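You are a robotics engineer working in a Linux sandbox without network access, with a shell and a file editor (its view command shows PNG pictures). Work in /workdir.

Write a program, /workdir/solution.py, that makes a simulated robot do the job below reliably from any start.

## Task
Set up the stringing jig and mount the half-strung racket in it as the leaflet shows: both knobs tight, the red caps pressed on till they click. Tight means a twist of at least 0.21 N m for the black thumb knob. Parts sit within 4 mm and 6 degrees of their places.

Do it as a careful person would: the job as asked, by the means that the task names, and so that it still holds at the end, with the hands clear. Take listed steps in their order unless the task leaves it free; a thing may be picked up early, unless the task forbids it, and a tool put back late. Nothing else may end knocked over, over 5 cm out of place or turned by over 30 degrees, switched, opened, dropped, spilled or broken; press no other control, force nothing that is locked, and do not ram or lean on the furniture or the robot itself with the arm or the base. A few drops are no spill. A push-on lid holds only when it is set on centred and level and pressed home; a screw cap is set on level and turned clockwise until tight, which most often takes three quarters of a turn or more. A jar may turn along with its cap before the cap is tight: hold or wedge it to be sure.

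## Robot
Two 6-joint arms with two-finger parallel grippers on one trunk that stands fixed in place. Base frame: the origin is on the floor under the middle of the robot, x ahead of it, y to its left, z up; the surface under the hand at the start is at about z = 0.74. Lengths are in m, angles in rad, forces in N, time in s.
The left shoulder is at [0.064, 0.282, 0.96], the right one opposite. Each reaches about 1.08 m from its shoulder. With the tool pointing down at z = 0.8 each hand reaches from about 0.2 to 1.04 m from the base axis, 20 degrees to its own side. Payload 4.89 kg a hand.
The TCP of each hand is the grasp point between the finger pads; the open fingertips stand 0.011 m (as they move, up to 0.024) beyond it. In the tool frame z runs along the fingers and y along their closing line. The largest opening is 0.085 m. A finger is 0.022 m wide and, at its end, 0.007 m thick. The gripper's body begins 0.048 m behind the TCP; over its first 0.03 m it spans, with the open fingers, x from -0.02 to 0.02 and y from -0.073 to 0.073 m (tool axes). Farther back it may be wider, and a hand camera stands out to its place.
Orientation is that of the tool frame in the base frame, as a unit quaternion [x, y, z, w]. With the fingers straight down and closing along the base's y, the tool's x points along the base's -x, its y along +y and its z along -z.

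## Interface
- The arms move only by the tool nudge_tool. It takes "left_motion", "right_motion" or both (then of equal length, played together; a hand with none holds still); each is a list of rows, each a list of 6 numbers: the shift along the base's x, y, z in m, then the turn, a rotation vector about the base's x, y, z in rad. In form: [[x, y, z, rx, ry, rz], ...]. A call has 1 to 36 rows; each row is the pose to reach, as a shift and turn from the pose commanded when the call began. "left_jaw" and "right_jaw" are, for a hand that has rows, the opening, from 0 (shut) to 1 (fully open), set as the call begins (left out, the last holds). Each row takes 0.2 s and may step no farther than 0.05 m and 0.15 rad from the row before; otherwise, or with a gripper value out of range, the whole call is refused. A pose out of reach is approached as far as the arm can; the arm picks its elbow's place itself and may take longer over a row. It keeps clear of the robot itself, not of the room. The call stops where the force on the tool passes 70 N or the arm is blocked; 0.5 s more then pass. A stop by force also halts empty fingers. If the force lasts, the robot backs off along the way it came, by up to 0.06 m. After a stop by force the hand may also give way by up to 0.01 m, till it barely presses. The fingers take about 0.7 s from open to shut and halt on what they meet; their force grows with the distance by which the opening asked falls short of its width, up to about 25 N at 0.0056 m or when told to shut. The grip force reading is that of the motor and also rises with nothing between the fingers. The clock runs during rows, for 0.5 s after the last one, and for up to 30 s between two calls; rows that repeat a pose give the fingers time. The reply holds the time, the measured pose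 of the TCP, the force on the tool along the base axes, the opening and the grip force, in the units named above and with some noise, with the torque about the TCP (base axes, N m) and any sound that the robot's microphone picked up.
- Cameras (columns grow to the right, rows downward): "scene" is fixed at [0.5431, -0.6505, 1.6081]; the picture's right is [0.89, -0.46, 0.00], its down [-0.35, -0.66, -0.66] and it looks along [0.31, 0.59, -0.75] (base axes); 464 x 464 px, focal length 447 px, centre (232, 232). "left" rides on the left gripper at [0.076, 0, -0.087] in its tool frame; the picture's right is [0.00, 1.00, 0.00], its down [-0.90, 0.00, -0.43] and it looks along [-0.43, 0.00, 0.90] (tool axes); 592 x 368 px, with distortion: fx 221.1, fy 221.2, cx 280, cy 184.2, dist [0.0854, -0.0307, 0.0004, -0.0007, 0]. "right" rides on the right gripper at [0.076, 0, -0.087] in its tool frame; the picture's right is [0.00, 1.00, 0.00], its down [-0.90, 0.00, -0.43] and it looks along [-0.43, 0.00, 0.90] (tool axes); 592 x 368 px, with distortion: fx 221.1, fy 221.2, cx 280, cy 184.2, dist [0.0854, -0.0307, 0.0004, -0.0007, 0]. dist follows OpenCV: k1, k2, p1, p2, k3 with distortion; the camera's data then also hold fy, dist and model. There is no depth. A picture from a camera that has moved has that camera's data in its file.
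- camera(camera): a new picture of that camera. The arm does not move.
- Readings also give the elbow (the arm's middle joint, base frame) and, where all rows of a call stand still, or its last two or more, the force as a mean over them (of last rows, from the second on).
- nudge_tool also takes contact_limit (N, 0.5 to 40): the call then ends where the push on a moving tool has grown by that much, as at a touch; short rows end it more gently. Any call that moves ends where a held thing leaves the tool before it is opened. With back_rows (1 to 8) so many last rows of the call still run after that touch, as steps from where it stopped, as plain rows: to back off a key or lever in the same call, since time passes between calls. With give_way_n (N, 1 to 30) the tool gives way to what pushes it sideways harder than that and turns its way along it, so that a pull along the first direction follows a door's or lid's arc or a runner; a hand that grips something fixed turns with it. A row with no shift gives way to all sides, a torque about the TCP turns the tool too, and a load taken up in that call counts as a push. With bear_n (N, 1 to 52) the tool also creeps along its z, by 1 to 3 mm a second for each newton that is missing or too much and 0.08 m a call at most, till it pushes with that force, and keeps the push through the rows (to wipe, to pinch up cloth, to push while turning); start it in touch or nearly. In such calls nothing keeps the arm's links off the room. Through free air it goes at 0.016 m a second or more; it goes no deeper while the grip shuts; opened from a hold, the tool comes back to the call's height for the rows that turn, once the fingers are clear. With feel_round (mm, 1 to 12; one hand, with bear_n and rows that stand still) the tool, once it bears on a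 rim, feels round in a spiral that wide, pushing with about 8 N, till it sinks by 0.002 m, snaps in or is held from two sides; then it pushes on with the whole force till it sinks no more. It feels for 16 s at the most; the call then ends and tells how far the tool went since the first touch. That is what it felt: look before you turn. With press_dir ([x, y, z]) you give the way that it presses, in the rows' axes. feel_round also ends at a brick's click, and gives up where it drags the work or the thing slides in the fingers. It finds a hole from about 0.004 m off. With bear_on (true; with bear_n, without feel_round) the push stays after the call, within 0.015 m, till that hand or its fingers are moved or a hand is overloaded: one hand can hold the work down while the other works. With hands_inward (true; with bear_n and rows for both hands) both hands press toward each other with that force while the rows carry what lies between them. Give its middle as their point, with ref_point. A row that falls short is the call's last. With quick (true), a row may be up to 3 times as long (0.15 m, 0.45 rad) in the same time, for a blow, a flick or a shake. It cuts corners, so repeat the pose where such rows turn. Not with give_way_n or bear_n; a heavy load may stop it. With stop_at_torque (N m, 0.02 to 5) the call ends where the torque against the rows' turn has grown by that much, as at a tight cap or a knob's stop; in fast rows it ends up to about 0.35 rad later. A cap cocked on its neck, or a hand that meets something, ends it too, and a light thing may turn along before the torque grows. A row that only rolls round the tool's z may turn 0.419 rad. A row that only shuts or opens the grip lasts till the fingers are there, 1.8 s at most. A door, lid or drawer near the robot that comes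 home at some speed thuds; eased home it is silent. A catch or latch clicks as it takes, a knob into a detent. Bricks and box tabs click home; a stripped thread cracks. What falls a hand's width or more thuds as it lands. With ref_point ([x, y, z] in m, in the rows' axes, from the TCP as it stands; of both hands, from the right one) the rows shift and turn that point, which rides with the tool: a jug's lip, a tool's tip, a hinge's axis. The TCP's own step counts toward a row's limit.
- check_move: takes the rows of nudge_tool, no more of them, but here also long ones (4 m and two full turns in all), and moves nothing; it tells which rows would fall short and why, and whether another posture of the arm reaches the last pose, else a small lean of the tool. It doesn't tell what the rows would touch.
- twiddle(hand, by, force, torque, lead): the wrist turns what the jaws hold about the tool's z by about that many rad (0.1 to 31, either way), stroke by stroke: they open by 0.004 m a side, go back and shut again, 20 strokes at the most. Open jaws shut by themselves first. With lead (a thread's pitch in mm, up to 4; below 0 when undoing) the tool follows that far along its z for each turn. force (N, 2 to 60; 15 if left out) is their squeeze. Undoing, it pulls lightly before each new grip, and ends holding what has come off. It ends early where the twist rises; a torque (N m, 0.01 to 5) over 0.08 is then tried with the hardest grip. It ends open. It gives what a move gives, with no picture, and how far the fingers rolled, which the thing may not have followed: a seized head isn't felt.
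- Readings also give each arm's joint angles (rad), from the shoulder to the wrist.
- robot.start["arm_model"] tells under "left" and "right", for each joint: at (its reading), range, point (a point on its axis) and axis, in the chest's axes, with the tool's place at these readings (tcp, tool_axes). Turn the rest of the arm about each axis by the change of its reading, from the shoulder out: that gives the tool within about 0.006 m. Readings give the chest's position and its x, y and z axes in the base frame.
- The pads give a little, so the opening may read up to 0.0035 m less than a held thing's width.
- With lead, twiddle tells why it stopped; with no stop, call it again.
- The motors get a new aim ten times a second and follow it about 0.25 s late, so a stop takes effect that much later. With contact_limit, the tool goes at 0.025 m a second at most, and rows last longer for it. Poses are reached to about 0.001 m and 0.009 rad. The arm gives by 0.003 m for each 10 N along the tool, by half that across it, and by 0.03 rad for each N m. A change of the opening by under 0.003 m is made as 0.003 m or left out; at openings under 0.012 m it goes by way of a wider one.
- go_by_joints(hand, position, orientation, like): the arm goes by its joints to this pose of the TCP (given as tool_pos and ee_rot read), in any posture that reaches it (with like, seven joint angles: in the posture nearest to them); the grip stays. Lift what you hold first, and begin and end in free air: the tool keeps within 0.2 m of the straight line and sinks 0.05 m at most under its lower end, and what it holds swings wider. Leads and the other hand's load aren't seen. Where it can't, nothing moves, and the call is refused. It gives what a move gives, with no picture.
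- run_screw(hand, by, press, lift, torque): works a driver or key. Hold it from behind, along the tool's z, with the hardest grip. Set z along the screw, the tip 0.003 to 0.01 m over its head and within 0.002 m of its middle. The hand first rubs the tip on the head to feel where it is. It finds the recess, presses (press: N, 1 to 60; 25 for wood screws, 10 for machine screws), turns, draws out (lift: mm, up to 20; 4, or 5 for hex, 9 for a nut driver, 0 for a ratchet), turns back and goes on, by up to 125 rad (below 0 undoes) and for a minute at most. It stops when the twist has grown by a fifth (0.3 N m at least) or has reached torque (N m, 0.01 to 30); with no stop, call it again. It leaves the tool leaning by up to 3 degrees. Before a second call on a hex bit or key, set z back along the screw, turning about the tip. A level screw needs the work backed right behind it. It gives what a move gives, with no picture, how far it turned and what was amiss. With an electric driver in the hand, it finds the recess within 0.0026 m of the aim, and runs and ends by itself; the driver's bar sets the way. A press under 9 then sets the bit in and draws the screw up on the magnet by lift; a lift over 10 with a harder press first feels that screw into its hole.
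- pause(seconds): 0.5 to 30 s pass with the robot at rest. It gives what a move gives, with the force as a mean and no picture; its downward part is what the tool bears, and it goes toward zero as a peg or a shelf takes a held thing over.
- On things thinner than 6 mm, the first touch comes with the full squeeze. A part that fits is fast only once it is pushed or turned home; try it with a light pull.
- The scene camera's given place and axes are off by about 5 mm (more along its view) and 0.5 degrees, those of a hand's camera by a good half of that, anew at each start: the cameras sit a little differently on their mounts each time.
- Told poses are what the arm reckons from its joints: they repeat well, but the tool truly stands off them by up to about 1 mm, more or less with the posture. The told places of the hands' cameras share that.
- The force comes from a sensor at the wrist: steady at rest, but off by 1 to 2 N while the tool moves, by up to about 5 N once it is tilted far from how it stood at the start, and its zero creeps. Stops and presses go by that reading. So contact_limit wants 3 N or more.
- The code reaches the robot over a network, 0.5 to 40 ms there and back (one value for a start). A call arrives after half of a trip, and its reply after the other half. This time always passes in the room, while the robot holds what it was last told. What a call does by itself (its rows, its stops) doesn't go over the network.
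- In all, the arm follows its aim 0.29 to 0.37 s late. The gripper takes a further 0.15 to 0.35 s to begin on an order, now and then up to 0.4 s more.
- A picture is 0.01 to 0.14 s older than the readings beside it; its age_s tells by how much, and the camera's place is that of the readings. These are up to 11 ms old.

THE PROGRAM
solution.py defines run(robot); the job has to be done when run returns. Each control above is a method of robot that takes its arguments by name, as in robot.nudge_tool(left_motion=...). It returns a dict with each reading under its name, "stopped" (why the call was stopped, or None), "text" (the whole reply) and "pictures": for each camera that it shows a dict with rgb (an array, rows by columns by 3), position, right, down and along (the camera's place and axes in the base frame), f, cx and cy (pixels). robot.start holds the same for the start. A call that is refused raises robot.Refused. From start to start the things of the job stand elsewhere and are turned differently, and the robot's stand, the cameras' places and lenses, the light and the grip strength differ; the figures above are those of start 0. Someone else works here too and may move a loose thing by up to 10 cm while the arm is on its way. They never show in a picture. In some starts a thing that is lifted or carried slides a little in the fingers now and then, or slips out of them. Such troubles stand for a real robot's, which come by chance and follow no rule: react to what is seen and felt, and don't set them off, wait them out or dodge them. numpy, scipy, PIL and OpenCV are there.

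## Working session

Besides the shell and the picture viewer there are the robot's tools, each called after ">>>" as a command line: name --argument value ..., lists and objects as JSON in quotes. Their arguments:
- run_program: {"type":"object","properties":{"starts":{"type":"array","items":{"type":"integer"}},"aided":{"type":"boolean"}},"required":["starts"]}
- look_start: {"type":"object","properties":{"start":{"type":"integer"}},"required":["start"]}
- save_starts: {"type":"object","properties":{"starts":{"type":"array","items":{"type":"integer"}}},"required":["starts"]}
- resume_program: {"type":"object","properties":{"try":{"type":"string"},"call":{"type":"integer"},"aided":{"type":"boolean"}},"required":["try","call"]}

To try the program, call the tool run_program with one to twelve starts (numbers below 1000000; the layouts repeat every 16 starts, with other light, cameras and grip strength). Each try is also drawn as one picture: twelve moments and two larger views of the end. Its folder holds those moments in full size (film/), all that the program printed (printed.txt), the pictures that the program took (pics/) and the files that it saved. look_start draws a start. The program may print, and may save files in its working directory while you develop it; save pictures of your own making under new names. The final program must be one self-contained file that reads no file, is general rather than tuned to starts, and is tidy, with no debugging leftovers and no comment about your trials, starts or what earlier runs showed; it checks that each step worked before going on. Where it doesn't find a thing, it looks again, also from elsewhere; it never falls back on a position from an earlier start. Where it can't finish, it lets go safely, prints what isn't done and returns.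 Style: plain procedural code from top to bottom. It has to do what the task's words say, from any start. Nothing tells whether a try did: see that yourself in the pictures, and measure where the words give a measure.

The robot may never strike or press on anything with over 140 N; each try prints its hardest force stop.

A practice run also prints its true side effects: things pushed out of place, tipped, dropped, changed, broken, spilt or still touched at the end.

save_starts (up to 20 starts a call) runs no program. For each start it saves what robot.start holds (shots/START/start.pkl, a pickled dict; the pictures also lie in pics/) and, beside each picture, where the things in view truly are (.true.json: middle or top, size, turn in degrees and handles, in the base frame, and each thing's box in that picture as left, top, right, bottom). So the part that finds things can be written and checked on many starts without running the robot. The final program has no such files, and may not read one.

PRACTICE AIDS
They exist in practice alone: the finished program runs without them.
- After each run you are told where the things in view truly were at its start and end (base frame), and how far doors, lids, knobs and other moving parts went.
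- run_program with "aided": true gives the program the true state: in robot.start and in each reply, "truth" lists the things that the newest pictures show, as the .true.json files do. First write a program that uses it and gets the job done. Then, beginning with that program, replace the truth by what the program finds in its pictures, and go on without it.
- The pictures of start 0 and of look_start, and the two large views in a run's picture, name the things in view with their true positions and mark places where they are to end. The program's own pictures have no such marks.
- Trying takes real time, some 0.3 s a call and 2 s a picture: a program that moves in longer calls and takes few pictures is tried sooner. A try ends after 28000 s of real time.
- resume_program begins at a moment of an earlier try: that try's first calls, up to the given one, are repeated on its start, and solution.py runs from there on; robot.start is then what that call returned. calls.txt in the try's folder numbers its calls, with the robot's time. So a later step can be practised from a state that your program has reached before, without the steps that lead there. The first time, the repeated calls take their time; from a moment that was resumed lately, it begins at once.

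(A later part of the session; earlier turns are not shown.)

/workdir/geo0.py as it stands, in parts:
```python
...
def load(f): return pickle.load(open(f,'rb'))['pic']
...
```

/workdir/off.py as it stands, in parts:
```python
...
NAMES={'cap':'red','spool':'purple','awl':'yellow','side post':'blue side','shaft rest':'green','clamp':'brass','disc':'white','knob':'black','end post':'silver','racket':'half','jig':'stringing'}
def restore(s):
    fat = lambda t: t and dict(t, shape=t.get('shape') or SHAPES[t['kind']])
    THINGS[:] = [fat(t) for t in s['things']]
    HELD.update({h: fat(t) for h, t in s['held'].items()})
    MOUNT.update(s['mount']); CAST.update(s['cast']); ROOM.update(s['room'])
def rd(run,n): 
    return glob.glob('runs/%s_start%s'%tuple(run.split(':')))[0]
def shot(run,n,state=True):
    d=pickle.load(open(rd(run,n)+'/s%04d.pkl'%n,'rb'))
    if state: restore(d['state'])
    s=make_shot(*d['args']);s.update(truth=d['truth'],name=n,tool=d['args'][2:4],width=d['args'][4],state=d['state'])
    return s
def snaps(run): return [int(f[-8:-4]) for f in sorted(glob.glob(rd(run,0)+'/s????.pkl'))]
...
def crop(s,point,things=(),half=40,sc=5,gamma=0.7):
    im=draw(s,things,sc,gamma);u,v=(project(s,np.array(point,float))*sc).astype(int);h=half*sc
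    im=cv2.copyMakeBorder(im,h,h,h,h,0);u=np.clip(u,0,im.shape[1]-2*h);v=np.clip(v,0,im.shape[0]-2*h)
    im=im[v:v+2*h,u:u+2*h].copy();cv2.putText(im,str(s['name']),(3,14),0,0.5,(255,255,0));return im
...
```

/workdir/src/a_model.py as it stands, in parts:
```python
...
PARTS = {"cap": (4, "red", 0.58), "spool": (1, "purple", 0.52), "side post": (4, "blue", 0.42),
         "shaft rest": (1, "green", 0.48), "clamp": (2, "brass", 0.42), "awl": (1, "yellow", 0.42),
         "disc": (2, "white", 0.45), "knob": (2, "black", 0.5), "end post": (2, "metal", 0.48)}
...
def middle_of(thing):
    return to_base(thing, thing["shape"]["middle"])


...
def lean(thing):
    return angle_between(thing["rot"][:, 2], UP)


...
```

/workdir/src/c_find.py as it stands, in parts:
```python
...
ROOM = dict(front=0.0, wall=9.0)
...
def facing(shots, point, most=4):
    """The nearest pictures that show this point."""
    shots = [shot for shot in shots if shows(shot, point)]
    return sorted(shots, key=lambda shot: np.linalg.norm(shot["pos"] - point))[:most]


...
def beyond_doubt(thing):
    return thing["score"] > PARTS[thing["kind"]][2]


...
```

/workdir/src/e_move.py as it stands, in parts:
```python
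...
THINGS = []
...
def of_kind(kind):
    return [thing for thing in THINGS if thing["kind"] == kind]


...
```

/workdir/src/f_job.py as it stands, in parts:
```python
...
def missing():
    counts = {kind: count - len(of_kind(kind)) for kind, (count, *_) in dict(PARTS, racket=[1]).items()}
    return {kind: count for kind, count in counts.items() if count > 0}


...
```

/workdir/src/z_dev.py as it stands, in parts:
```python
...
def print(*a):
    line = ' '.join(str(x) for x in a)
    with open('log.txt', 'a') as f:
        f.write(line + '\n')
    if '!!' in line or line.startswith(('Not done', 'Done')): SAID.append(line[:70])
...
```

>>> run_program --starts '[16,20,22,23,24,25,26,27,28,29,30,31]' --aided true

```text
start 16: the program ran to its end; ended at 83 s after 40 calls; force stops 0; side effects: none; picture: runs/010_start16/film.png
truly, at the start (base frame, m): stringing jig base middle [0.858, -0.011, 0.793], turned -90.0 degrees; silver end post middle [0.768, -0.215, 0.78], turned -90.0 degrees; white clamp disc middle [0.971, 0.523, 0.754], turned -144.0 degrees; silver end post middle [0.843, -0.327, 0.759], turned -85.0 degrees; white clamp disc middle [0.958, 0.453, 0.754], turned -90.0 degrees; blue side post middle [0.708, -0.206, 0.787], turned -90.0 degrees; blue side post middle [0.708, -0.262, 0.787], turned -90.0 degrees; blue side post middle [0.708, -0.318, 0.787], turned -90.0 degrees; blue side post middle [0.842, -0.4, 0.754], turned 86.0 degrees; brass string clamp middle [0.651, -0.22, 0.777], turned -90.0 degrees; brass string clamp middle [0.723, -0.396, 0.777], turned 59.0 degrees; green shaft rest middle [0.88, -0.354, 0.768], turned 9.0 degrees; purple string spool middle [0.885, 0.324, 0.761], turned -90.0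 degrees; yellow setting awl middle [0.955, 0.305, 0.801], turned -90.0 degrees; half-strung racket middle [0.685, 0.19, 0.751], turned -7.0 degrees; black thumb knob middle [0.93, 0.384, 0.76], turned 47.0 degrees
truly, at the end (base frame, m): stringing jig base middle [0.858, -0.011, 0.793], turned -90.0 degrees; silver end post middle [0.768, -0.215, 0.78], turned -90.0 degrees; white clamp disc middle [0.971, 0.523, 0.754], turned -144.0 degrees; silver end post middle [0.843, -0.327, 0.759], turned -85.0 degrees; white clamp disc middle [0.958, 0.453, 0.754], turned -90.0 degrees; blue side post middle [0.708, -0.206, 0.787], turned -90.0 degrees; blue side post middle [0.708, -0.262, 0.787], turned -90.0 degrees; blue side post middle [0.708, -0.318, 0.787], turned -90.0 degrees; blue side post middle [0.842, -0.4, 0.754], turned 86.0 degrees; brass string clamp middle [0.651, -0.22, 0.777], turned -90.0 degrees; brass string clamp middle [0.723, -0.396, 0.777], turned 59.0 degrees; green shaft rest middle [0.88, -0.354, 0.768], turned 9.0 degrees; purple string spool middle [0.885, 0.324, 0.761], turned -90.0 degrees; yellow setting awl middle [0.955, 0.305, 0.801], turned -90.0 degrees; half-strung racket middle [0.685, 0.19, 0.751], turned -7.0 degrees; black thumb knob middle [0.93, 0.384, 0.76], turned 47.0 degrees
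 525s

start 20: the program ran to its end; ended at 84 s after 40 calls; force stops 0; side effects: none; picture: runs/010_start20/film.png
truly, at the start (base frame, m): stringing jig base middle [0.858, 0.039, 0.793], turned -90.0 degrees; silver end post middle [0.764, -0.162, 0.78], turned -89.0 degrees; white clamp disc middle [0.982, 0.615, 0.752], turned 70.0 degrees; silver end post middle [0.762, -0.253, 0.78], turned -167.0 degrees; white clamp disc middle [0.995, 0.504, 0.752], turned 28.0 degrees; blue side post middle [0.704, -0.154, 0.787], turned -89.0 degrees; blue side post middle [0.705, -0.21, 0.787], turned -89.0 degrees; blue side post middle [0.741, -0.392, 0.754], turned 6.0 degrees; blue side post middle [0.842, -0.313, 0.754], turned 97.0 degrees; brass string clamp middle [0.631, -0.176, 0.777], turned -35.0 degrees; brass string clamp middle [0.648, -0.248, 0.777], turned -89.0 degrees; green shaft rest middle [0.82, -0.29, 0.768], turned -102.0 degrees; purple string spool middle [0.873, 0.355, 0.761], turned -90.0 degrees; yellow setting awl middle [0.955, 0.355, 0.801], turned -90.0 degrees; half-strung racket middle [0.685, 0.24, 0.751], turned -7.0 degrees; black thumb knob middle [0.955, 0.427, 0.76], turned 180.0 degrees
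truly, at the end (base frame, m): stringing jig base middle [0.858, 0.039, 0.793], turned -90.0 degrees; silver end post middle [0.764, -0.162, 0.78], turned -89.0 degrees; white clamp disc middle [0.982, 0.615, 0.752], turned 70.0 degrees; silver end post middle [0.762, -0.253, 0.78], turned -167.0 degrees; white clamp disc middle [0.995, 0.504, 0.752], turned 28.0 degrees; blue side post middle [0.704, -0.154, 0.787], turned -89.0 degrees; blue side post middle [0.705, -0.21, 0.787], turned -89.0 degrees; blue side post middle [0.741, -0.392, 0.754], turned 6.0 degrees; blue side post middle [0.842, -0.313, 0.754], turned 97.0 degrees; brass string clamp middle [0.631, -0.176, 0.777], turned -35.0 degrees; brass string clamp middle [0.648, -0.248, 0.777], turned -89.0 degrees; green shaft rest middle [0.82, -0.29, 0.768], turned -102.0 degrees; purple string spool middle [0.873, 0.355, 0.761], turned -90.0 degrees; yellow setting awl middle [0.955, 0.355, 0.801], turned -90.0 degrees; half-strung racket middle [0.685, 0.24, 0.751], turned -7.0 degrees; black thumb knob middle [0.955, 0.427, 0.76], turned 180.0 degrees
 490s

start 22: the program ran to its end; ended at 81 s after 40 calls; force stops 0; side effects: none; picture: runs/010_start22/film.png
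truly, at the start (base frame, m): stringing jig base middle [0.858, -0.011, 0.793], turned -90.0 degrees; silver end post middle [0.866, -0.314, 0.772], turned -113.0 degrees; white clamp disc middle [0.968, 0.513, 0.754], turned 167.0 degrees; silver end post middle [0.763, -0.282, 0.78], turned -90.0 degrees; white clamp disc middle [0.999, 0.297, 0.751], turned -94.0 degrees; blue side post middle [0.703, -0.198, 0.787], turned -90.0 degrees; blue side post middle [0.703, -0.254, 0.787], turned -90.0 degrees; blue side post middle [0.703, -0.31, 0.787], turned -90.0 degrees; blue side post middle [0.787, -0.391, 0.787], turned 49.0 degrees; brass string clamp middle [0.633, -0.189, 0.777], turned -163.0 degrees; brass string clamp middle [0.63, -0.282, 0.777], turned 88.0 degrees; green shaft rest middle [0.824, -0.376, 0.753], turned -117.0 degrees; purple string spool middle [0.873, 0.305, 0.761], turned -90.0 degrees; yellow setting awl middle [0.955, 0.305, 0.801], turned -90.0 degrees; half-strung racket middle [0.685, 0.19, 0.751], turned -7.0 degrees; black thumb knob middle [0.953, 0.417, 0.76], turned 164.0 degrees
truly, at the end (base frame, m): stringing jig base middle [0.858, -0.011, 0.793], turned -90.0 degrees; silver end post middle [0.866, -0.314, 0.772], turned -113.0 degrees; white clamp disc middle [0.968, 0.513, 0.754], turned 167.0 degrees; silver end post middle [0.763, -0.282, 0.78], turned -90.0 degrees; white clamp disc middle [0.999, 0.297, 0.751], turned -94.0 degrees; blue side post middle [0.703, -0.198, 0.787], turned -90.0 degrees; blue side post middle [0.703, -0.254, 0.787], turned -90.0 degrees; blue side post middle [0.703, -0.31, 0.787], turned -90.0 degrees; blue side post middle [0.787, -0.391, 0.787], turned 49.0 degrees;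 brass string clamp middle [0.633, -0.189, 0.777], turned -163.0 degrees; brass string clamp middle [0.63, -0.282, 0.777], turned 88.0 degrees; green shaft rest middle [0.824, -0.376, 0.753], turned -117.0 degrees; purple string spool middle [0.873, 0.305, 0.761], turned -90.0 degrees; yellow setting awl middle [0.955, 0.305, 0.801], turned -90.0 degrees; half-strung racket middle [0.685, 0.19, 0.751], turned -7.0 degrees; black thumb knob middle [0.953, 0.417, 0.76], turned 164.0 degrees
 495s

start 23: the program ran to its end; ended at 82 s after 40 calls; force stops 0; side effects: none; picture: runs/010_start23/film.png
truly, at the start (base frame, m): stringing jig base middle [0.858, -0.011, 0.793], turned -90.0 degrees; silver end post middle [0.768, -0.215, 0.78], turned -90.0 degrees; white clamp disc middle [0.958, 0.529, 0.754], turned -90.0 degrees; silver end post middle [0.876, -0.364, 0.772], turned 153.0 degrees; white clamp disc middle [0.918, 0.452, 0.754], turned -55.0 degrees; blue side post middle [0.708, -0.206, 0.787], turned -90.0 degrees; blue side post middle [0.708, -0.262, 0.787], turned -90.0 degrees; blue side post middle [0.708, -0.318, 0.787], turned -90.0 degrees; blue side post middle [0.721, -0.378, 0.787], turned 147.0 degrees; brass string clamp middle [0.617, -0.242, 0.775], turned -45.0 degrees; brass string clamp middle [0.629, -0.324, 0.777], turned 160.0 degrees; green shaft rest middle [0.819, -0.44, 0.753], turned -101.0 degrees; purple string spool middle [0.873, 0.305, 0.761], turned -90.0 degrees; yellow setting awl middle [0.955, 0.305, 0.801], turned -90.0 degrees; half-strung racket middle [0.685, 0.19, 0.751], turned -7.0 degrees; black thumb knob middle [1.021, 0.462, 0.756], turned -92.0 degrees
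truly, at the end (base frame, m): stringing jig base middle [0.858, -0.011, 0.793], turned -90.0 degrees; silver end post middle [0.768, -0.215, 0.78], turned -90.0 degrees; white clamp disc middle [0.958, 0.529, 0.754], turned -90.0 degrees; silver end post middle [0.876, -0.364, 0.772], turned 153.0 degrees; white clamp disc middle [0.918, 0.452, 0.754], turned -55.0 degrees; blue side post middle [0.708, -0.206, 0.787], turned -90.0 degrees; blue side post middle [0.708, -0.262, 0.787], turned -90.0 degrees; blue side post middle [0.708, -0.318, 0.787], turned -90.0 degrees; blue side post middle [0.721, -0.378, 0.787], turned 147.0 degrees; brass string clamp middle [0.617, -0.242, 0.775], turned -45.0 degrees; brass string clamp middle [0.629, -0.324, 0.777], turned 160.0 degrees; green shaft rest middle [0.819, -0.44, 0.753], turned -101.0 degrees; purple string spool middle [0.873, 0.305, 0.761], turned -90.0 degrees; yellow setting awl middle [0.955, 0.305, 0.801], turned -90.0 degrees; half-strung racket middle [0.685, 0.19, 0.751], turned -7.0 degrees; black thumb knob middle [1.021, 0.462, 0.756], turned -92.0 degrees
 495s

start 24: the program ran to its end; ended at 82 s after 40 calls; force stops 0; side effects: none; picture: runs/010_start24/film.png
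truly, at the start (base frame, m): stringing jig base middle [0.858, -0.011, 0.793], turned -90.0 degrees; silver end post middle [0.768, -0.215, 0.78], turned -90.0 degrees; white clamp disc middle [0.97, 0.536, 0.754], turned -87.0 degrees; silver end post middle [0.845, -0.331, 0.772], turned 33.0 degrees; white clamp disc middle [0.974, 0.46, 0.754], turned -87.0 degrees; blue side post middle [0.708, -0.206, 0.787], turned -90.0 degrees; blue side post middle [0.708, -0.262, 0.787], turned -90.0 degrees; blue side post middle [0.708, -0.318, 0.787], turned -90.0 degrees; blue side post middle [0.708, -0.374, 0.787], turned -90.0 degrees; brass string clamp middle [0.614, -0.208, 0.774], turned 170.0 degrees; brass string clamp middle [0.651, -0.3, 0.777], turned -90.0 degrees; green shaft rest middle [0.785, -0.362, 0.776], turned -84.0 degrees; purple string spool middle [0.895, 0.308, 0.761], turned -87.0 degrees; yellow setting awl middle [0.977, 0.312, 0.801], turned -87.0 degrees; half-strung racket middle [0.685, 0.19, 0.751], turned -7.0 degrees; black thumb knob middle [0.997, 0.396, 0.76], turned -70.0 degrees
truly, at the end (base frame, m): stringing jig base middle [0.858, -0.011, 0.793], turned -90.0 degrees; silver end post middle [0.768, -0.215, 0.78], turned -90.0 degrees; white clamp disc middle [0.97, 0.536, 0.754], turned -87.0 degrees; silver end post middle [0.845, -0.331, 0.772], turned 33.0 degrees; white clamp disc middle [0.974, 0.46, 0.754], turned -87.0 degrees; blue side post middle [0.708, -0.206, 0.787], turned -90.0 degrees; blue side post middle [0.708, -0.262, 0.787], turned -90.0 degrees; blue side post middle [0.708, -0.318, 0.787], turned -90.0 degrees; blue side post middle [0.708, -0.374, 0.787], turned -90.0 degrees; brass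 string clamp middle [0.614, -0.208, 0.774], turned 170.0 degrees; brass string clamp middle [0.651, -0.3, 0.777], turned -90.0 degrees; green shaft rest middle [0.785, -0.362, 0.776], turned -84.0 degrees; purple string spool middle [0.895, 0.308, 0.761], turned -87.0 degrees; yellow setting awl middle [0.977, 0.312, 0.801], turned -87.0 degrees; half-strung racket middle [0.685, 0.19, 0.751], turned -7.0 degrees; black thumb knob middle [0.997, 0.396, 0.76], turned -70.0 degrees
 384s

start 25: the program ran to its end; ended at 81 s after 40 calls; force stops 0; side effects: none; picture: runs/010_start25/film.png
truly, at the start (base frame, m): stringing jig base middle [0.858, -0.011, 0.793], turned -90.0 degrees; silver end post middle [0.768, -0.215, 0.78], turned -90.0 degrees; white clamp disc middle [0.997, 0.544, 0.752], turned -168.0 degrees; silver end post middle [0.865, -0.349, 0.772], turned -132.0 degrees; white clamp disc middle [0.898, 0.462, 0.754], turned -84.0 degrees; blue side post middle [0.708, -0.206, 0.787], turned -90.0 degrees; blue side post middle [0.708, -0.262, 0.787], turned -90.0 degrees; blue side post middle [0.708, -0.318, 0.787], turned -90.0 degrees; blue side post middle [0.708, -0.374, 0.787], turned -90.0 degrees; brass string clamp middle [0.651, -0.22, 0.777], turned -90.0 degrees; brass string clamp middle [0.651, -0.3, 0.777], turned -90.0 degrees; green shaft rest middle [0.827, -0.381, 0.753], turned -105.0 degrees; purple string spool middle [0.873, 0.305, 0.761], turned -90.0 degrees; yellow setting awl middle [0.955, 0.305, 0.801], turned -90.0 degrees; half-strung racket middle [0.685, 0.19, 0.751], turned -7.0 degrees; black thumb knob middle [0.986, 0.368, 0.76], turned 64.0 degrees
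truly, at the end (base frame, m): stringing jig base middle [0.858, -0.011, 0.793], turned -90.0 degrees; silver end post middle [0.768, -0.215, 0.78], turned -90.0 degrees; white clamp disc middle [0.997, 0.544, 0.752], turned -168.0 degrees; silver end post middle [0.865, -0.349, 0.772], turned -132.0 degrees; white clamp disc middle [0.898, 0.462, 0.754], turned -84.0 degrees; blue side post middle [0.708, -0.206, 0.787], turned -90.0 degrees; blue side post middle [0.708, -0.262, 0.787], turned -90.0 degrees; blue side post middle [0.708, -0.318, 0.787], turned -90.0 degrees; blue side post middle [0.708, -0.374, 0.787], turned -90.0 degrees; brass string clamp middle [0.651, -0.22, 0.777], turned -90.0 degrees; brass string clamp middle [0.651, -0.3, 0.777], turned -90.0 degrees; green shaft rest middle [0.827, -0.381, 0.753], turned -105.0 degrees; purple string spool middle [0.873, 0.305, 0.761], turned -90.0 degrees; yellow setting awl middle [0.955, 0.305, 0.801], turned -90.0 degrees; half-strung racket middle [0.685, 0.19, 0.751], turned -7.0 degrees; black thumb knob middle [0.986, 0.368, 0.76], turned 64.0 degrees
 453s

start 26: the program ran to its end; ended at 83 s after 40 calls; force stops 0; side effects: none; picture: runs/010_start26/film.png
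truly, at the start (base frame, m): stringing jig base middle [0.858, -0.011, 0.793], turned -90.0 degrees; silver end post middle [0.768, -0.215, 0.78], turned -90.0 degrees; white clamp disc middle [0.956, 0.549, 0.754], turned -88.0 degrees; silver end post middle [0.768, -0.29, 0.78], turned -90.0 degrees; white clamp disc middle [0.919, 0.433, 0.754], turned -88.0 degrees; blue side post middle [0.696, -0.24, 0.787], turned 2.0 degrees; blue side post middle [0.71, -0.318, 0.787], turned -76.0 degrees; blue side post middle [0.767, -0.44, 0.754], turned -178.0 degrees; blue side post middle [0.708, -0.374, 0.787], turned -90.0 degrees; brass string clamp middle [0.63, -0.2, 0.777], turned -151.0 degrees; brass string clamp middle [0.644, -0.312, 0.777], turned -3.0 degrees; green shaft rest middle [0.87, -0.371, 0.768], turned 154.0 degrees; purple string spool middle [0.873, 0.305, 0.761], turned -90.0 degrees; yellow setting awl middle [0.955, 0.305, 0.801], turned -90.0 degrees; half-strung racket middle [0.685, 0.19, 0.751], turned -7.0 degrees; black thumb knob middle [1.012, 0.368, 0.756], turned 95.0 degrees
truly, at the end (base frame, m): stringing jig base middle [0.858, -0.011, 0.793], turned -90.0 degrees; silver end post middle [0.768, -0.215, 0.78], turned -90.0 degrees; white clamp disc middle [0.956, 0.549, 0.754], turned -88.0 degrees; silver end post middle [0.768, -0.29, 0.78], turned -90.0 degrees; white clamp disc middle [0.919, 0.433, 0.754], turned -88.0 degrees; blue side post middle [0.696, -0.24, 0.787], turned 2.0 degrees; blue side post middle [0.71, -0.318, 0.787], turned -76.0 degrees; blue side post middle [0.767, -0.44, 0.754], turned -178.0 degrees; blue side post middle [0.708, -0.374, 0.787], turned -90.0 degrees; brass string clamp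 middle [0.63, -0.2, 0.777], turned -151.0 degrees; brass string clamp middle [0.644, -0.312, 0.777], turned -3.0 degrees; green shaft rest middle [0.87, -0.371, 0.768], turned 154.0 degrees; purple string spool middle [0.873, 0.305, 0.761], turned -90.0 degrees; yellow setting awl middle [0.955, 0.305, 0.801], turned -90.0 degrees; half-strung racket middle [0.685, 0.19, 0.751], turned -7.0 degrees; black thumb knob middle [1.012, 0.368, 0.756], turned 95.0 degrees
 500s

start 27: the program ran to its end; ended at 83 s after 40 calls; force stops 0; side effects: none; picture: runs/010_start27/film.png
truly, at the start (base frame, m): stringing jig base middle [0.858, -0.011, 0.793], turned -90.0 degrees; silver end post middle [0.768, -0.215, 0.78], turned -90.0 degrees; white clamp disc middle [0.992, 0.55, 0.753], turned 163.0 degrees; silver end post middle [0.849, -0.309, 0.772], turned 2.0 degrees; white clamp disc middle [0.969, 0.435, 0.754], turned 152.0 degrees; blue side post middle [0.717, -0.192, 0.787], turned -102.0 degrees; blue side post middle [0.708, -0.262, 0.787], turned -90.0 degrees; blue side post middle [0.708, -0.318, 0.787], turned -90.0 degrees; blue side post middle [0.708, -0.374, 0.787], turned -90.0 degrees; brass string clamp middle [0.612, -0.201, 0.774], turned 25.0 degrees; brass string clamp middle [0.651, -0.3, 0.777], turned -90.0 degrees; green shaft rest middle [0.768, -0.365, 0.776], turned -90.0 degrees; purple string spool middle [0.89, 0.294, 0.761], turned 27.0 degrees; yellow setting awl middle [0.955, 0.305, 0.801], turned -90.0 degrees; half-strung racket middle [0.685, 0.19, 0.751], turned -7.0 degrees; black thumb knob middle [0.955, 0.377, 0.76], turned 180.0 degrees
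truly, at the end (base frame, m): stringing jig base middle [0.858, -0.011, 0.793], turned -90.0 degrees; silver end post middle [0.768, -0.215, 0.78], turned -90.0 degrees; white clamp disc middle [0.992, 0.55, 0.753], turned 163.0 degrees; silver end post middle [0.849, -0.309, 0.772], turned 2.0 degrees; white clamp disc middle [0.969, 0.435, 0.754], turned 152.0 degrees; blue side post middle [0.717, -0.192, 0.787], turned -102.0 degrees; blue side post middle [0.708, -0.262, 0.787], turned -90.0 degrees; blue side post middle [0.708, -0.318, 0.787], turned -90.0 degrees; blue side post middle [0.708, -0.374, 0.787], turned -90.0 degrees; brass string clamp middle [0.612, -0.201, 0.774], turned 25.0 degrees; brass string clamp middle [0.651, -0.3, 0.777], turned -90.0 degrees; green shaft rest middle [0.768, -0.365, 0.776], turned -90.0 degrees; purple string spool middle [0.89, 0.294, 0.761], turned 27.0 degrees; yellow setting awl middle [0.955, 0.305, 0.801], turned -90.0 degrees; half-strung racket middle [0.685, 0.19, 0.751], turned -7.0 degrees; black thumb knob middle [0.955, 0.377, 0.76], turned 180.0 degrees
 538s

start 28: the program ran to its end; ended at 82 s after 40 calls; force stops 0; side effects: none; picture: runs/010_start28/film.png
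truly, at the start (base frame, m): stringing jig base middle [0.858, 0.039, 0.793], turned -90.0 degrees; silver end post middle [0.767, -0.163, 0.78], turned -93.0 degrees; white clamp disc middle [0.958, 0.579, 0.754], turned -90.0 degrees; silver end post middle [0.855, -0.264, 0.772], turned -157.0 degrees; white clamp disc middle [0.995, 0.521, 0.752], turned 1.0 degrees; blue side post middle [0.689, -0.199, 0.787], turned 80.0 degrees; blue side post middle [0.702, -0.254, 0.787], turned 75.0 degrees; blue side post middle [0.786, -0.334, 0.787], turned -36.0 degrees; blue side post middle [0.698, -0.318, 0.787], turned -93.0 degrees; brass string clamp middle [0.65, -0.161, 0.777], turned -93.0 degrees; brass string clamp middle [0.634, -0.242, 0.777], turned -62.0 degrees; green shaft rest middle [0.877, -0.326, 0.768], turned 149.0 degrees; purple string spool middle [0.873, 0.355, 0.761], turned -90.0 degrees; yellow setting awl middle [0.955, 0.355, 0.801], turned -90.0 degrees; half-strung racket middle [0.685, 0.24, 0.751], turned -7.0 degrees; black thumb knob middle [1.014, 0.421, 0.756], turned 97.0 degrees
truly, at the end (base frame, m): stringing jig base middle [0.858, 0.039, 0.793], turned -90.0 degrees; silver end post middle [0.767, -0.163, 0.78], turned -93.0 degrees; white clamp disc middle [0.958, 0.579, 0.754], turned -90.0 degrees; silver end post middle [0.855, -0.264, 0.772], turned -157.0 degrees; white clamp disc middle [0.995, 0.521, 0.752], turned 1.0 degrees; blue side post middle [0.689, -0.199, 0.787], turned 80.0 degrees; blue side post middle [0.702, -0.254, 0.787], turned 75.0 degrees; blue side post middle [0.786, -0.334, 0.787], turned -36.0 degrees; blue side post middle [0.698, -0.318, 0.787], turned -93.0 degrees; brass string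 clamp middle [0.65, -0.161, 0.777], turned -93.0 degrees; brass string clamp middle [0.634, -0.242, 0.777], turned -62.0 degrees; green shaft rest middle [0.877, -0.326, 0.768], turned 149.0 degrees; purple string spool middle [0.873, 0.355, 0.761], turned -90.0 degrees; yellow setting awl middle [0.955, 0.355, 0.801], turned -90.0 degrees; half-strung racket middle [0.685, 0.24, 0.751], turned -7.0 degrees; black thumb knob middle [1.014, 0.421, 0.756], turned 97.0 degrees
 472s

start 29: the program ran to its end; ended at 82 s after 40 calls; force stops 0; side effects: none; picture: runs/010_start29/film.png
truly, at the start (base frame, m): stringing jig base middle [0.858, 0.089, 0.793], turned -90.0 degrees; silver end post middle [0.826, -0.28, 0.777], turned 162.0 degrees; white clamp disc middle [1.0, 0.651, 0.751], turned -179.0 degrees; silver end post middle [0.877, -0.204, 0.772], turned 94.0 degrees; white clamp disc middle [0.958, 0.553, 0.754], turned -90.0 degrees; blue side post middle [0.721, -0.091, 0.787], turned 132.0 degrees; blue side post middle [0.718, -0.165, 0.787], turned -90.0 degrees; blue side post middle [0.718, -0.221, 0.787], turned -90.0 degrees; blue side post middle [0.694, -0.266, 0.787], turned 116.0 degrees; brass string clamp middle [0.661, -0.122, 0.777], turned -90.0 degrees; brass string clamp middle [0.668, -0.195, 0.777], turned -116.0 degrees; green shaft rest middle [0.821, -0.217, 0.768], turned -172.0 degrees; purple string spool middle [0.873, 0.405, 0.761], turned -90.0 degrees; yellow setting awl middle [0.955, 0.405, 0.801], turned -90.0 degrees; half-strung racket middle [0.685, 0.29, 0.751], turned -7.0 degrees; black thumb knob middle [0.985, 0.497, 0.76], turned 170.0 degrees
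truly, at the end (base frame, m): stringing jig base middle [0.858, 0.089, 0.793], turned -90.0 degrees; silver end post middle [0.826, -0.28, 0.777], turned 162.0 degrees; white clamp disc middle [1.0, 0.651, 0.751], turned -179.0 degrees; silver end post middle [0.877, -0.204, 0.772], turned 94.0 degrees; white clamp disc middle [0.958, 0.553, 0.754], turned -90.0 degrees; blue side post middle [0.721, -0.091, 0.787], turned 132.0 degrees; blue side post middle [0.718, -0.165, 0.787], turned -90.0 degrees; blue side post middle [0.718, -0.221, 0.787], turned -90.0 degrees; blue side post middle [0.694, -0.266, 0.787], turned 116.0 degrees; brass string clamp middle [0.661, -0.122, 0.777], turned -90.0 degrees; brass string clamp middle [0.668, -0.195, 0.777], turned -116.0 degrees; green shaft rest middle [0.821, -0.217, 0.768], turned -172.0 degrees; purple string spool middle [0.873, 0.405, 0.761], turned -90.0 degrees; yellow setting awl middle [0.955, 0.405, 0.801], turned -90.0 degrees; half-strung racket middle [0.685, 0.29, 0.751], turned -7.0 degrees; black thumb knob middle [0.985, 0.497, 0.76], turned 170.0 degrees
 476s

start 30: the program ran to its end; ended at 82 s after 40 calls; force stops 0; side effects: none; picture: runs/010_start30/film.png
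truly, at the start (base frame, m): stringing jig base middle [0.858, -0.061, 0.793], turned -90.0 degrees; silver end post middle [0.768, -0.265, 0.78], turned -90.0 degrees; white clamp disc middle [0.961, 0.509, 0.753], turned 101.0 degrees; silver end post middle [0.854, -0.388, 0.772], turned 54.0 degrees; white clamp disc middle [0.991, 0.382, 0.754], turned -21.0 degrees; blue side post middle [0.713, -0.247, 0.787], turned -176.0 degrees; blue side post middle [0.708, -0.312, 0.787], turned -90.0 degrees; blue side post middle [0.708, -0.368, 0.787], turned -90.0 degrees; blue side post middle [0.716, -0.49, 0.754], turned 180.0 degrees; brass string clamp middle [0.63, -0.254, 0.777], turned -169.0 degrees; brass string clamp middle [0.629, -0.37, 0.777], turned -83.0 degrees; green shaft rest middle [0.768, -0.372, 0.776], turned 88.0 degrees; purple string spool middle [0.891, 0.272, 0.761], turned -84.0 degrees; yellow setting awl middle [0.955, 0.255, 0.801], turned -90.0 degrees; half-strung racket middle [0.685, 0.14, 0.751], turned -7.0 degrees; black thumb knob middle [1.019, 0.319, 0.756], turned -87.0 degrees
truly, at the end (base frame, m): stringing jig base middle [0.858, -0.061, 0.793], turned -90.0 degrees; silver end post middle [0.768, -0.265, 0.78], turned -90.0 degrees; white clamp disc middle [0.961, 0.509, 0.753], turned 101.0 degrees; silver end post middle [0.854, -0.388, 0.772], turned 54.0 degrees; white clamp disc middle [0.991, 0.382, 0.754], turned -21.0 degrees; blue side post middle [0.713, -0.247, 0.787], turned -176.0 degrees; blue side post middle [0.708, -0.312, 0.787], turned -90.0 degrees; blue side post middle [0.708, -0.368, 0.787], turned -90.0 degrees; blue side post middle [0.716, -0.49, 0.754], turned 180.0 degrees; brass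 string clamp middle [0.63, -0.254, 0.777], turned -169.0 degrees; brass string clamp middle [0.629, -0.37, 0.777], turned -83.0 degrees; green shaft rest middle [0.768, -0.372, 0.776], turned 88.0 degrees; purple string spool middle [0.891, 0.272, 0.761], turned -84.0 degrees; yellow setting awl middle [0.955, 0.255, 0.801], turned -90.0 degrees; half-strung racket middle [0.685, 0.14, 0.751], turned -7.0 degrees; black thumb knob middle [1.019, 0.319, 0.756], turned -87.0 degrees
 562s

start 31: the program ran to its end; ended at 81 s after 40 calls; force stops 0; side effects: none; picture: runs/010_start31/film.png
truly, at the start (base frame, m): stringing jig base middle [0.858, -0.01, 0.793], turned -90.0 degrees; silver end post middle [0.76, -0.361, 0.78], turned -87.0 degrees; white clamp disc middle [0.922, 0.548, 0.754], turned -59.0 degrees; silver end post middle [0.768, -0.29, 0.78], turned -92.0 degrees; white clamp disc middle [0.958, 0.453, 0.754], turned -90.0 degrees; blue side post middle [0.711, -0.204, 0.787], turned -92.0 degrees; blue side post middle [0.709, -0.26, 0.787], turned -92.0 degrees; blue side post middle [0.699, -0.328, 0.787], turned -3.0 degrees; blue side post middle [0.705, -0.372, 0.787], turned -92.0 degrees; brass string clamp middle [0.653, -0.216, 0.777], turned -92.0 degrees; brass string clamp middle [0.651, -0.296, 0.777], turned -92.0 degrees; green shaft rest middle [0.847, -0.305, 0.768], turned -152.0 degrees; purple string spool middle [0.873, 0.305, 0.761], turned -90.0 degrees; yellow setting awl middle [0.955, 0.305, 0.801], turned -90.0 degrees; half-strung racket middle [0.685, 0.19, 0.751], turned -7.0 degrees; black thumb knob middle [1.016, 0.391, 0.756], turned 97.0 degrees
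truly, at the end (base frame, m): stringing jig base middle [0.858, -0.01, 0.793], turned -90.0 degrees; silver end post middle [0.76, -0.361, 0.78], turned -87.0 degrees; white clamp disc middle [0.922, 0.548, 0.754], turned -59.0 degrees; silver end post middle [0.768, -0.29, 0.78], turned -92.0 degrees; white clamp disc middle [0.958, 0.453, 0.754], turned -90.0 degrees; blue side post middle [0.711, -0.204, 0.787], turned -92.0 degrees; blue side post middle [0.709, -0.26, 0.787], turned -92.0 degrees; blue side post middle [0.699, -0.328, 0.787], turned -3.0 degrees; blue side post middle [0.705, -0.372, 0.787], turned -92.0 degrees; brass string clamp middle [0.653, -0.216, 0.777], turned -92.0 degrees; brass string clamp middle [0.651, -0.296, 0.777], turned -92.0 degrees; green shaft rest middle [0.847, -0.305, 0.768], turned -152.0 degrees; purple string spool middle [0.873, 0.305, 0.761], turned -90.0 degrees; yellow setting awl middle [0.955, 0.305, 0.801], turned -90.0 degrees; half-strung racket middle [0.685, 0.19, 0.751], turned -7.0 degrees; black thumb knob middle [1.016, 0.391, 0.756], turned 97.0 degrees
 558s
```

```bash
cd /workdir && cat > t9.py <<'EOF'
from off import *
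for a in sys.argv[1:]:
    d=rd(a,0);restore(pickle.load(open(d+'/cp00.pkl','rb')))
    truth=pickle.load(open(d+'/s0005.pkl','rb'))['truth']
    out=[]
    for t in THINGS:
        if t['kind'] in PARTS:
            c=[x for x in truth if x['name'].startswith(NAMES[t['kind']])]
            x=min(c,key=lambda x:np.linalg.norm(x['centre']-middle_of(t))) if c else None
            e=np.linalg.norm(x['centre']-middle_of(t)) if x else 1
            bad=(len(c)==PARTS[t['kind']][0] or e<0.02) and (e>0.003 or abs(x['tilt']-min(lean(t),180-lean(t)))>5)
            if bad or not beyond_doubt(t) or lean(t)>40:
                ax=t['rot'][:,2]
                out.append('%s%s s%.0f (%.2f,%.2f) l%.0f h%.0f%s'%('BAD ' if bad else '',t['kind'],100*t['score'],*middle_of(t)[:2],lean(t),np.degrees(np.arctan2(ax[1],ax[0])),' e%.0f t%d'%(e*1000,x['tilt']) if bad else ''))
    print(a,'wall %.3f'%(ROOM['wall']-THINGS[0]['pos'][1]),len(of_kind('board')),missing() or '',' | '.join(out))
EOF
python t9.py 010:{16,20,22,23,24,25,26,27,28,29,30,31}; python - <<'EOF'
import pickle,numpy as np
d=pickle.load(open('/workdir/shots/0/start.pkl','rb'))
print([j['range'] for j in d['arm_model']['left']['joints']] if 'joints' in d['arm_model']['left'] else d['arm_model']['left'].keys())
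EOF
```

```text
010:16 wall 0.592 2  side post s62 (0.84,-0.40) l90 h-4 | end post s54 (0.84,-0.33) l90 h4 | BAD end post s47 (0.77,-0.22) l180 h119 e11 t0 | side post s41 (0.71,-0.32) l0 h31 | side post s39 (0.71,-0.21) l0 h-178 | side post s37 (0.71,-0.26) l0 h-12
010:20 wall 0.594 2  side post s65 (0.74,-0.39) l90 h-84 | side post s57 (0.84,-0.31) l90 h7 | clamp s41 (0.63,-0.18) l0 h-166
010:22 wall 0.593 2  shaft rest s70 (0.82,-0.37) l85 h-25 | disc s44 (1.00,0.30) l14 h0
010:23 wall 0.596 2  shaft rest s70 (0.82,-0.44) l85 h-22 | BAD knob s38 (1.02,0.46) l96 h-2 e3 t90
010:24 wall 0.595 2  BAD awl s43 (0.98,0.31) l7 h165 e6 t0
010:25 wall 0.592 2  shaft rest s72 (0.83,-0.38) l86 h-14
010:26 wall 0.596 2  side post s63 (0.77,-0.44) l91 h-87 | BAD knob s42 (1.01,0.37) l96 h4 e2 t90
010:27 wall 0.592 2  side post s42 (0.71,-0.32) l0 h-159 | side post s38 (0.71,-0.26) l0 h-137 | awl s32 (0.96,0.31) l0 h-175
010:28 wall 0.591 2  knob s45 (1.01,0.42) l85 h4
010:29 wall 0.596 2  
010:30 wall 0.595 2  cap s54 (0.65,-0.43) l0 h137 | side post s52 (0.72,-0.49) l90 h-90 | BAD disc s48 (0.99,0.38) l16 h-1 e1 t23 | knob s48 (1.02,0.32) l92 h2 | end post s46 (0.85,-0.39) l0 h-129 | BAD end post s44 (0.77,-0.26) l180 h165 e10 t0 | clamp s38 (0.63,-0.25) l0 h95 | clamp s36 (0.63,-0.37) l0 h-176 | side post s35 (0.71,-0.37) l0 h-4 | BAD side post s30 (0.71,-0.25) l0 h175 e3 t0 | side post s29 (0.71,-0.31) l0 h-152
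010:31 wall 0.593 2  knob s49 (0.91,0.36) l0 h-155 | BAD knob s43 (1.01,0.39) l80 h6 e2 t90 | side post s41 (0.70,-0.33) l0 h85 | awl s39 (0.95,0.30) l0 h2 | side post s37 (0.71,-0.20) l0 h-174 | side post s35 (0.71,-0.26) l0 h-165
dict_keys(['at', 'range', 'point', 'axis', 'slides', 'tcp', 'tool_axes'])
```

```bash
cd /workdir && python - <<'EOF'
from off import *
ims=[]
for r in('010:23','010:26','010:28','010:30'):
    restore(pickle.load(open(rd(r,0)+'/cp00.pkl','rb')))
    k=[t for t in of_kind('knob') if lean(t)>40][0]
    S=facing([shot(r,n,False) for n in snaps(r)[2:]],middle_of(k),2)
    ims+=[crop(S[0],middle_of(k),[],20,5,0.6),crop(S[1],middle_of(k),[k],20,5,0.6)]
top=np.hstack(ims[:6])
restore(pickle.load(open(rd('010:30',0)+'/cp00.pkl','rb')))
s=shot('010:30',19,False);s2=shot('010:30',21,False)
b=np.hstack([crop(x,(0.71,-0.3,0.78),[],100,3,0.8)[100:500] for x in(s,s2)])
cv2.imwrite('v/a.png',np.vstack([top,b]))
import pickle
d=pickle.load(open('/workdir/shots/0/start.pkl','rb'));print(d['arm_model']['left']['range'],d['arm_model']['left']['at'])
EOF
```

```text
[[-2.96706, 2.96706], [-1.65806, 1.95477], [0.0, 0.0], [0.03491, 2.86234], [-1.15192, 4.76475], [-2.96706, 2.96706], [-3.05433, 3.05433]] [-0.03142, 0.10332, 0.0, 1.54427, 1.64759, 1.57045, -0.03211]
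```

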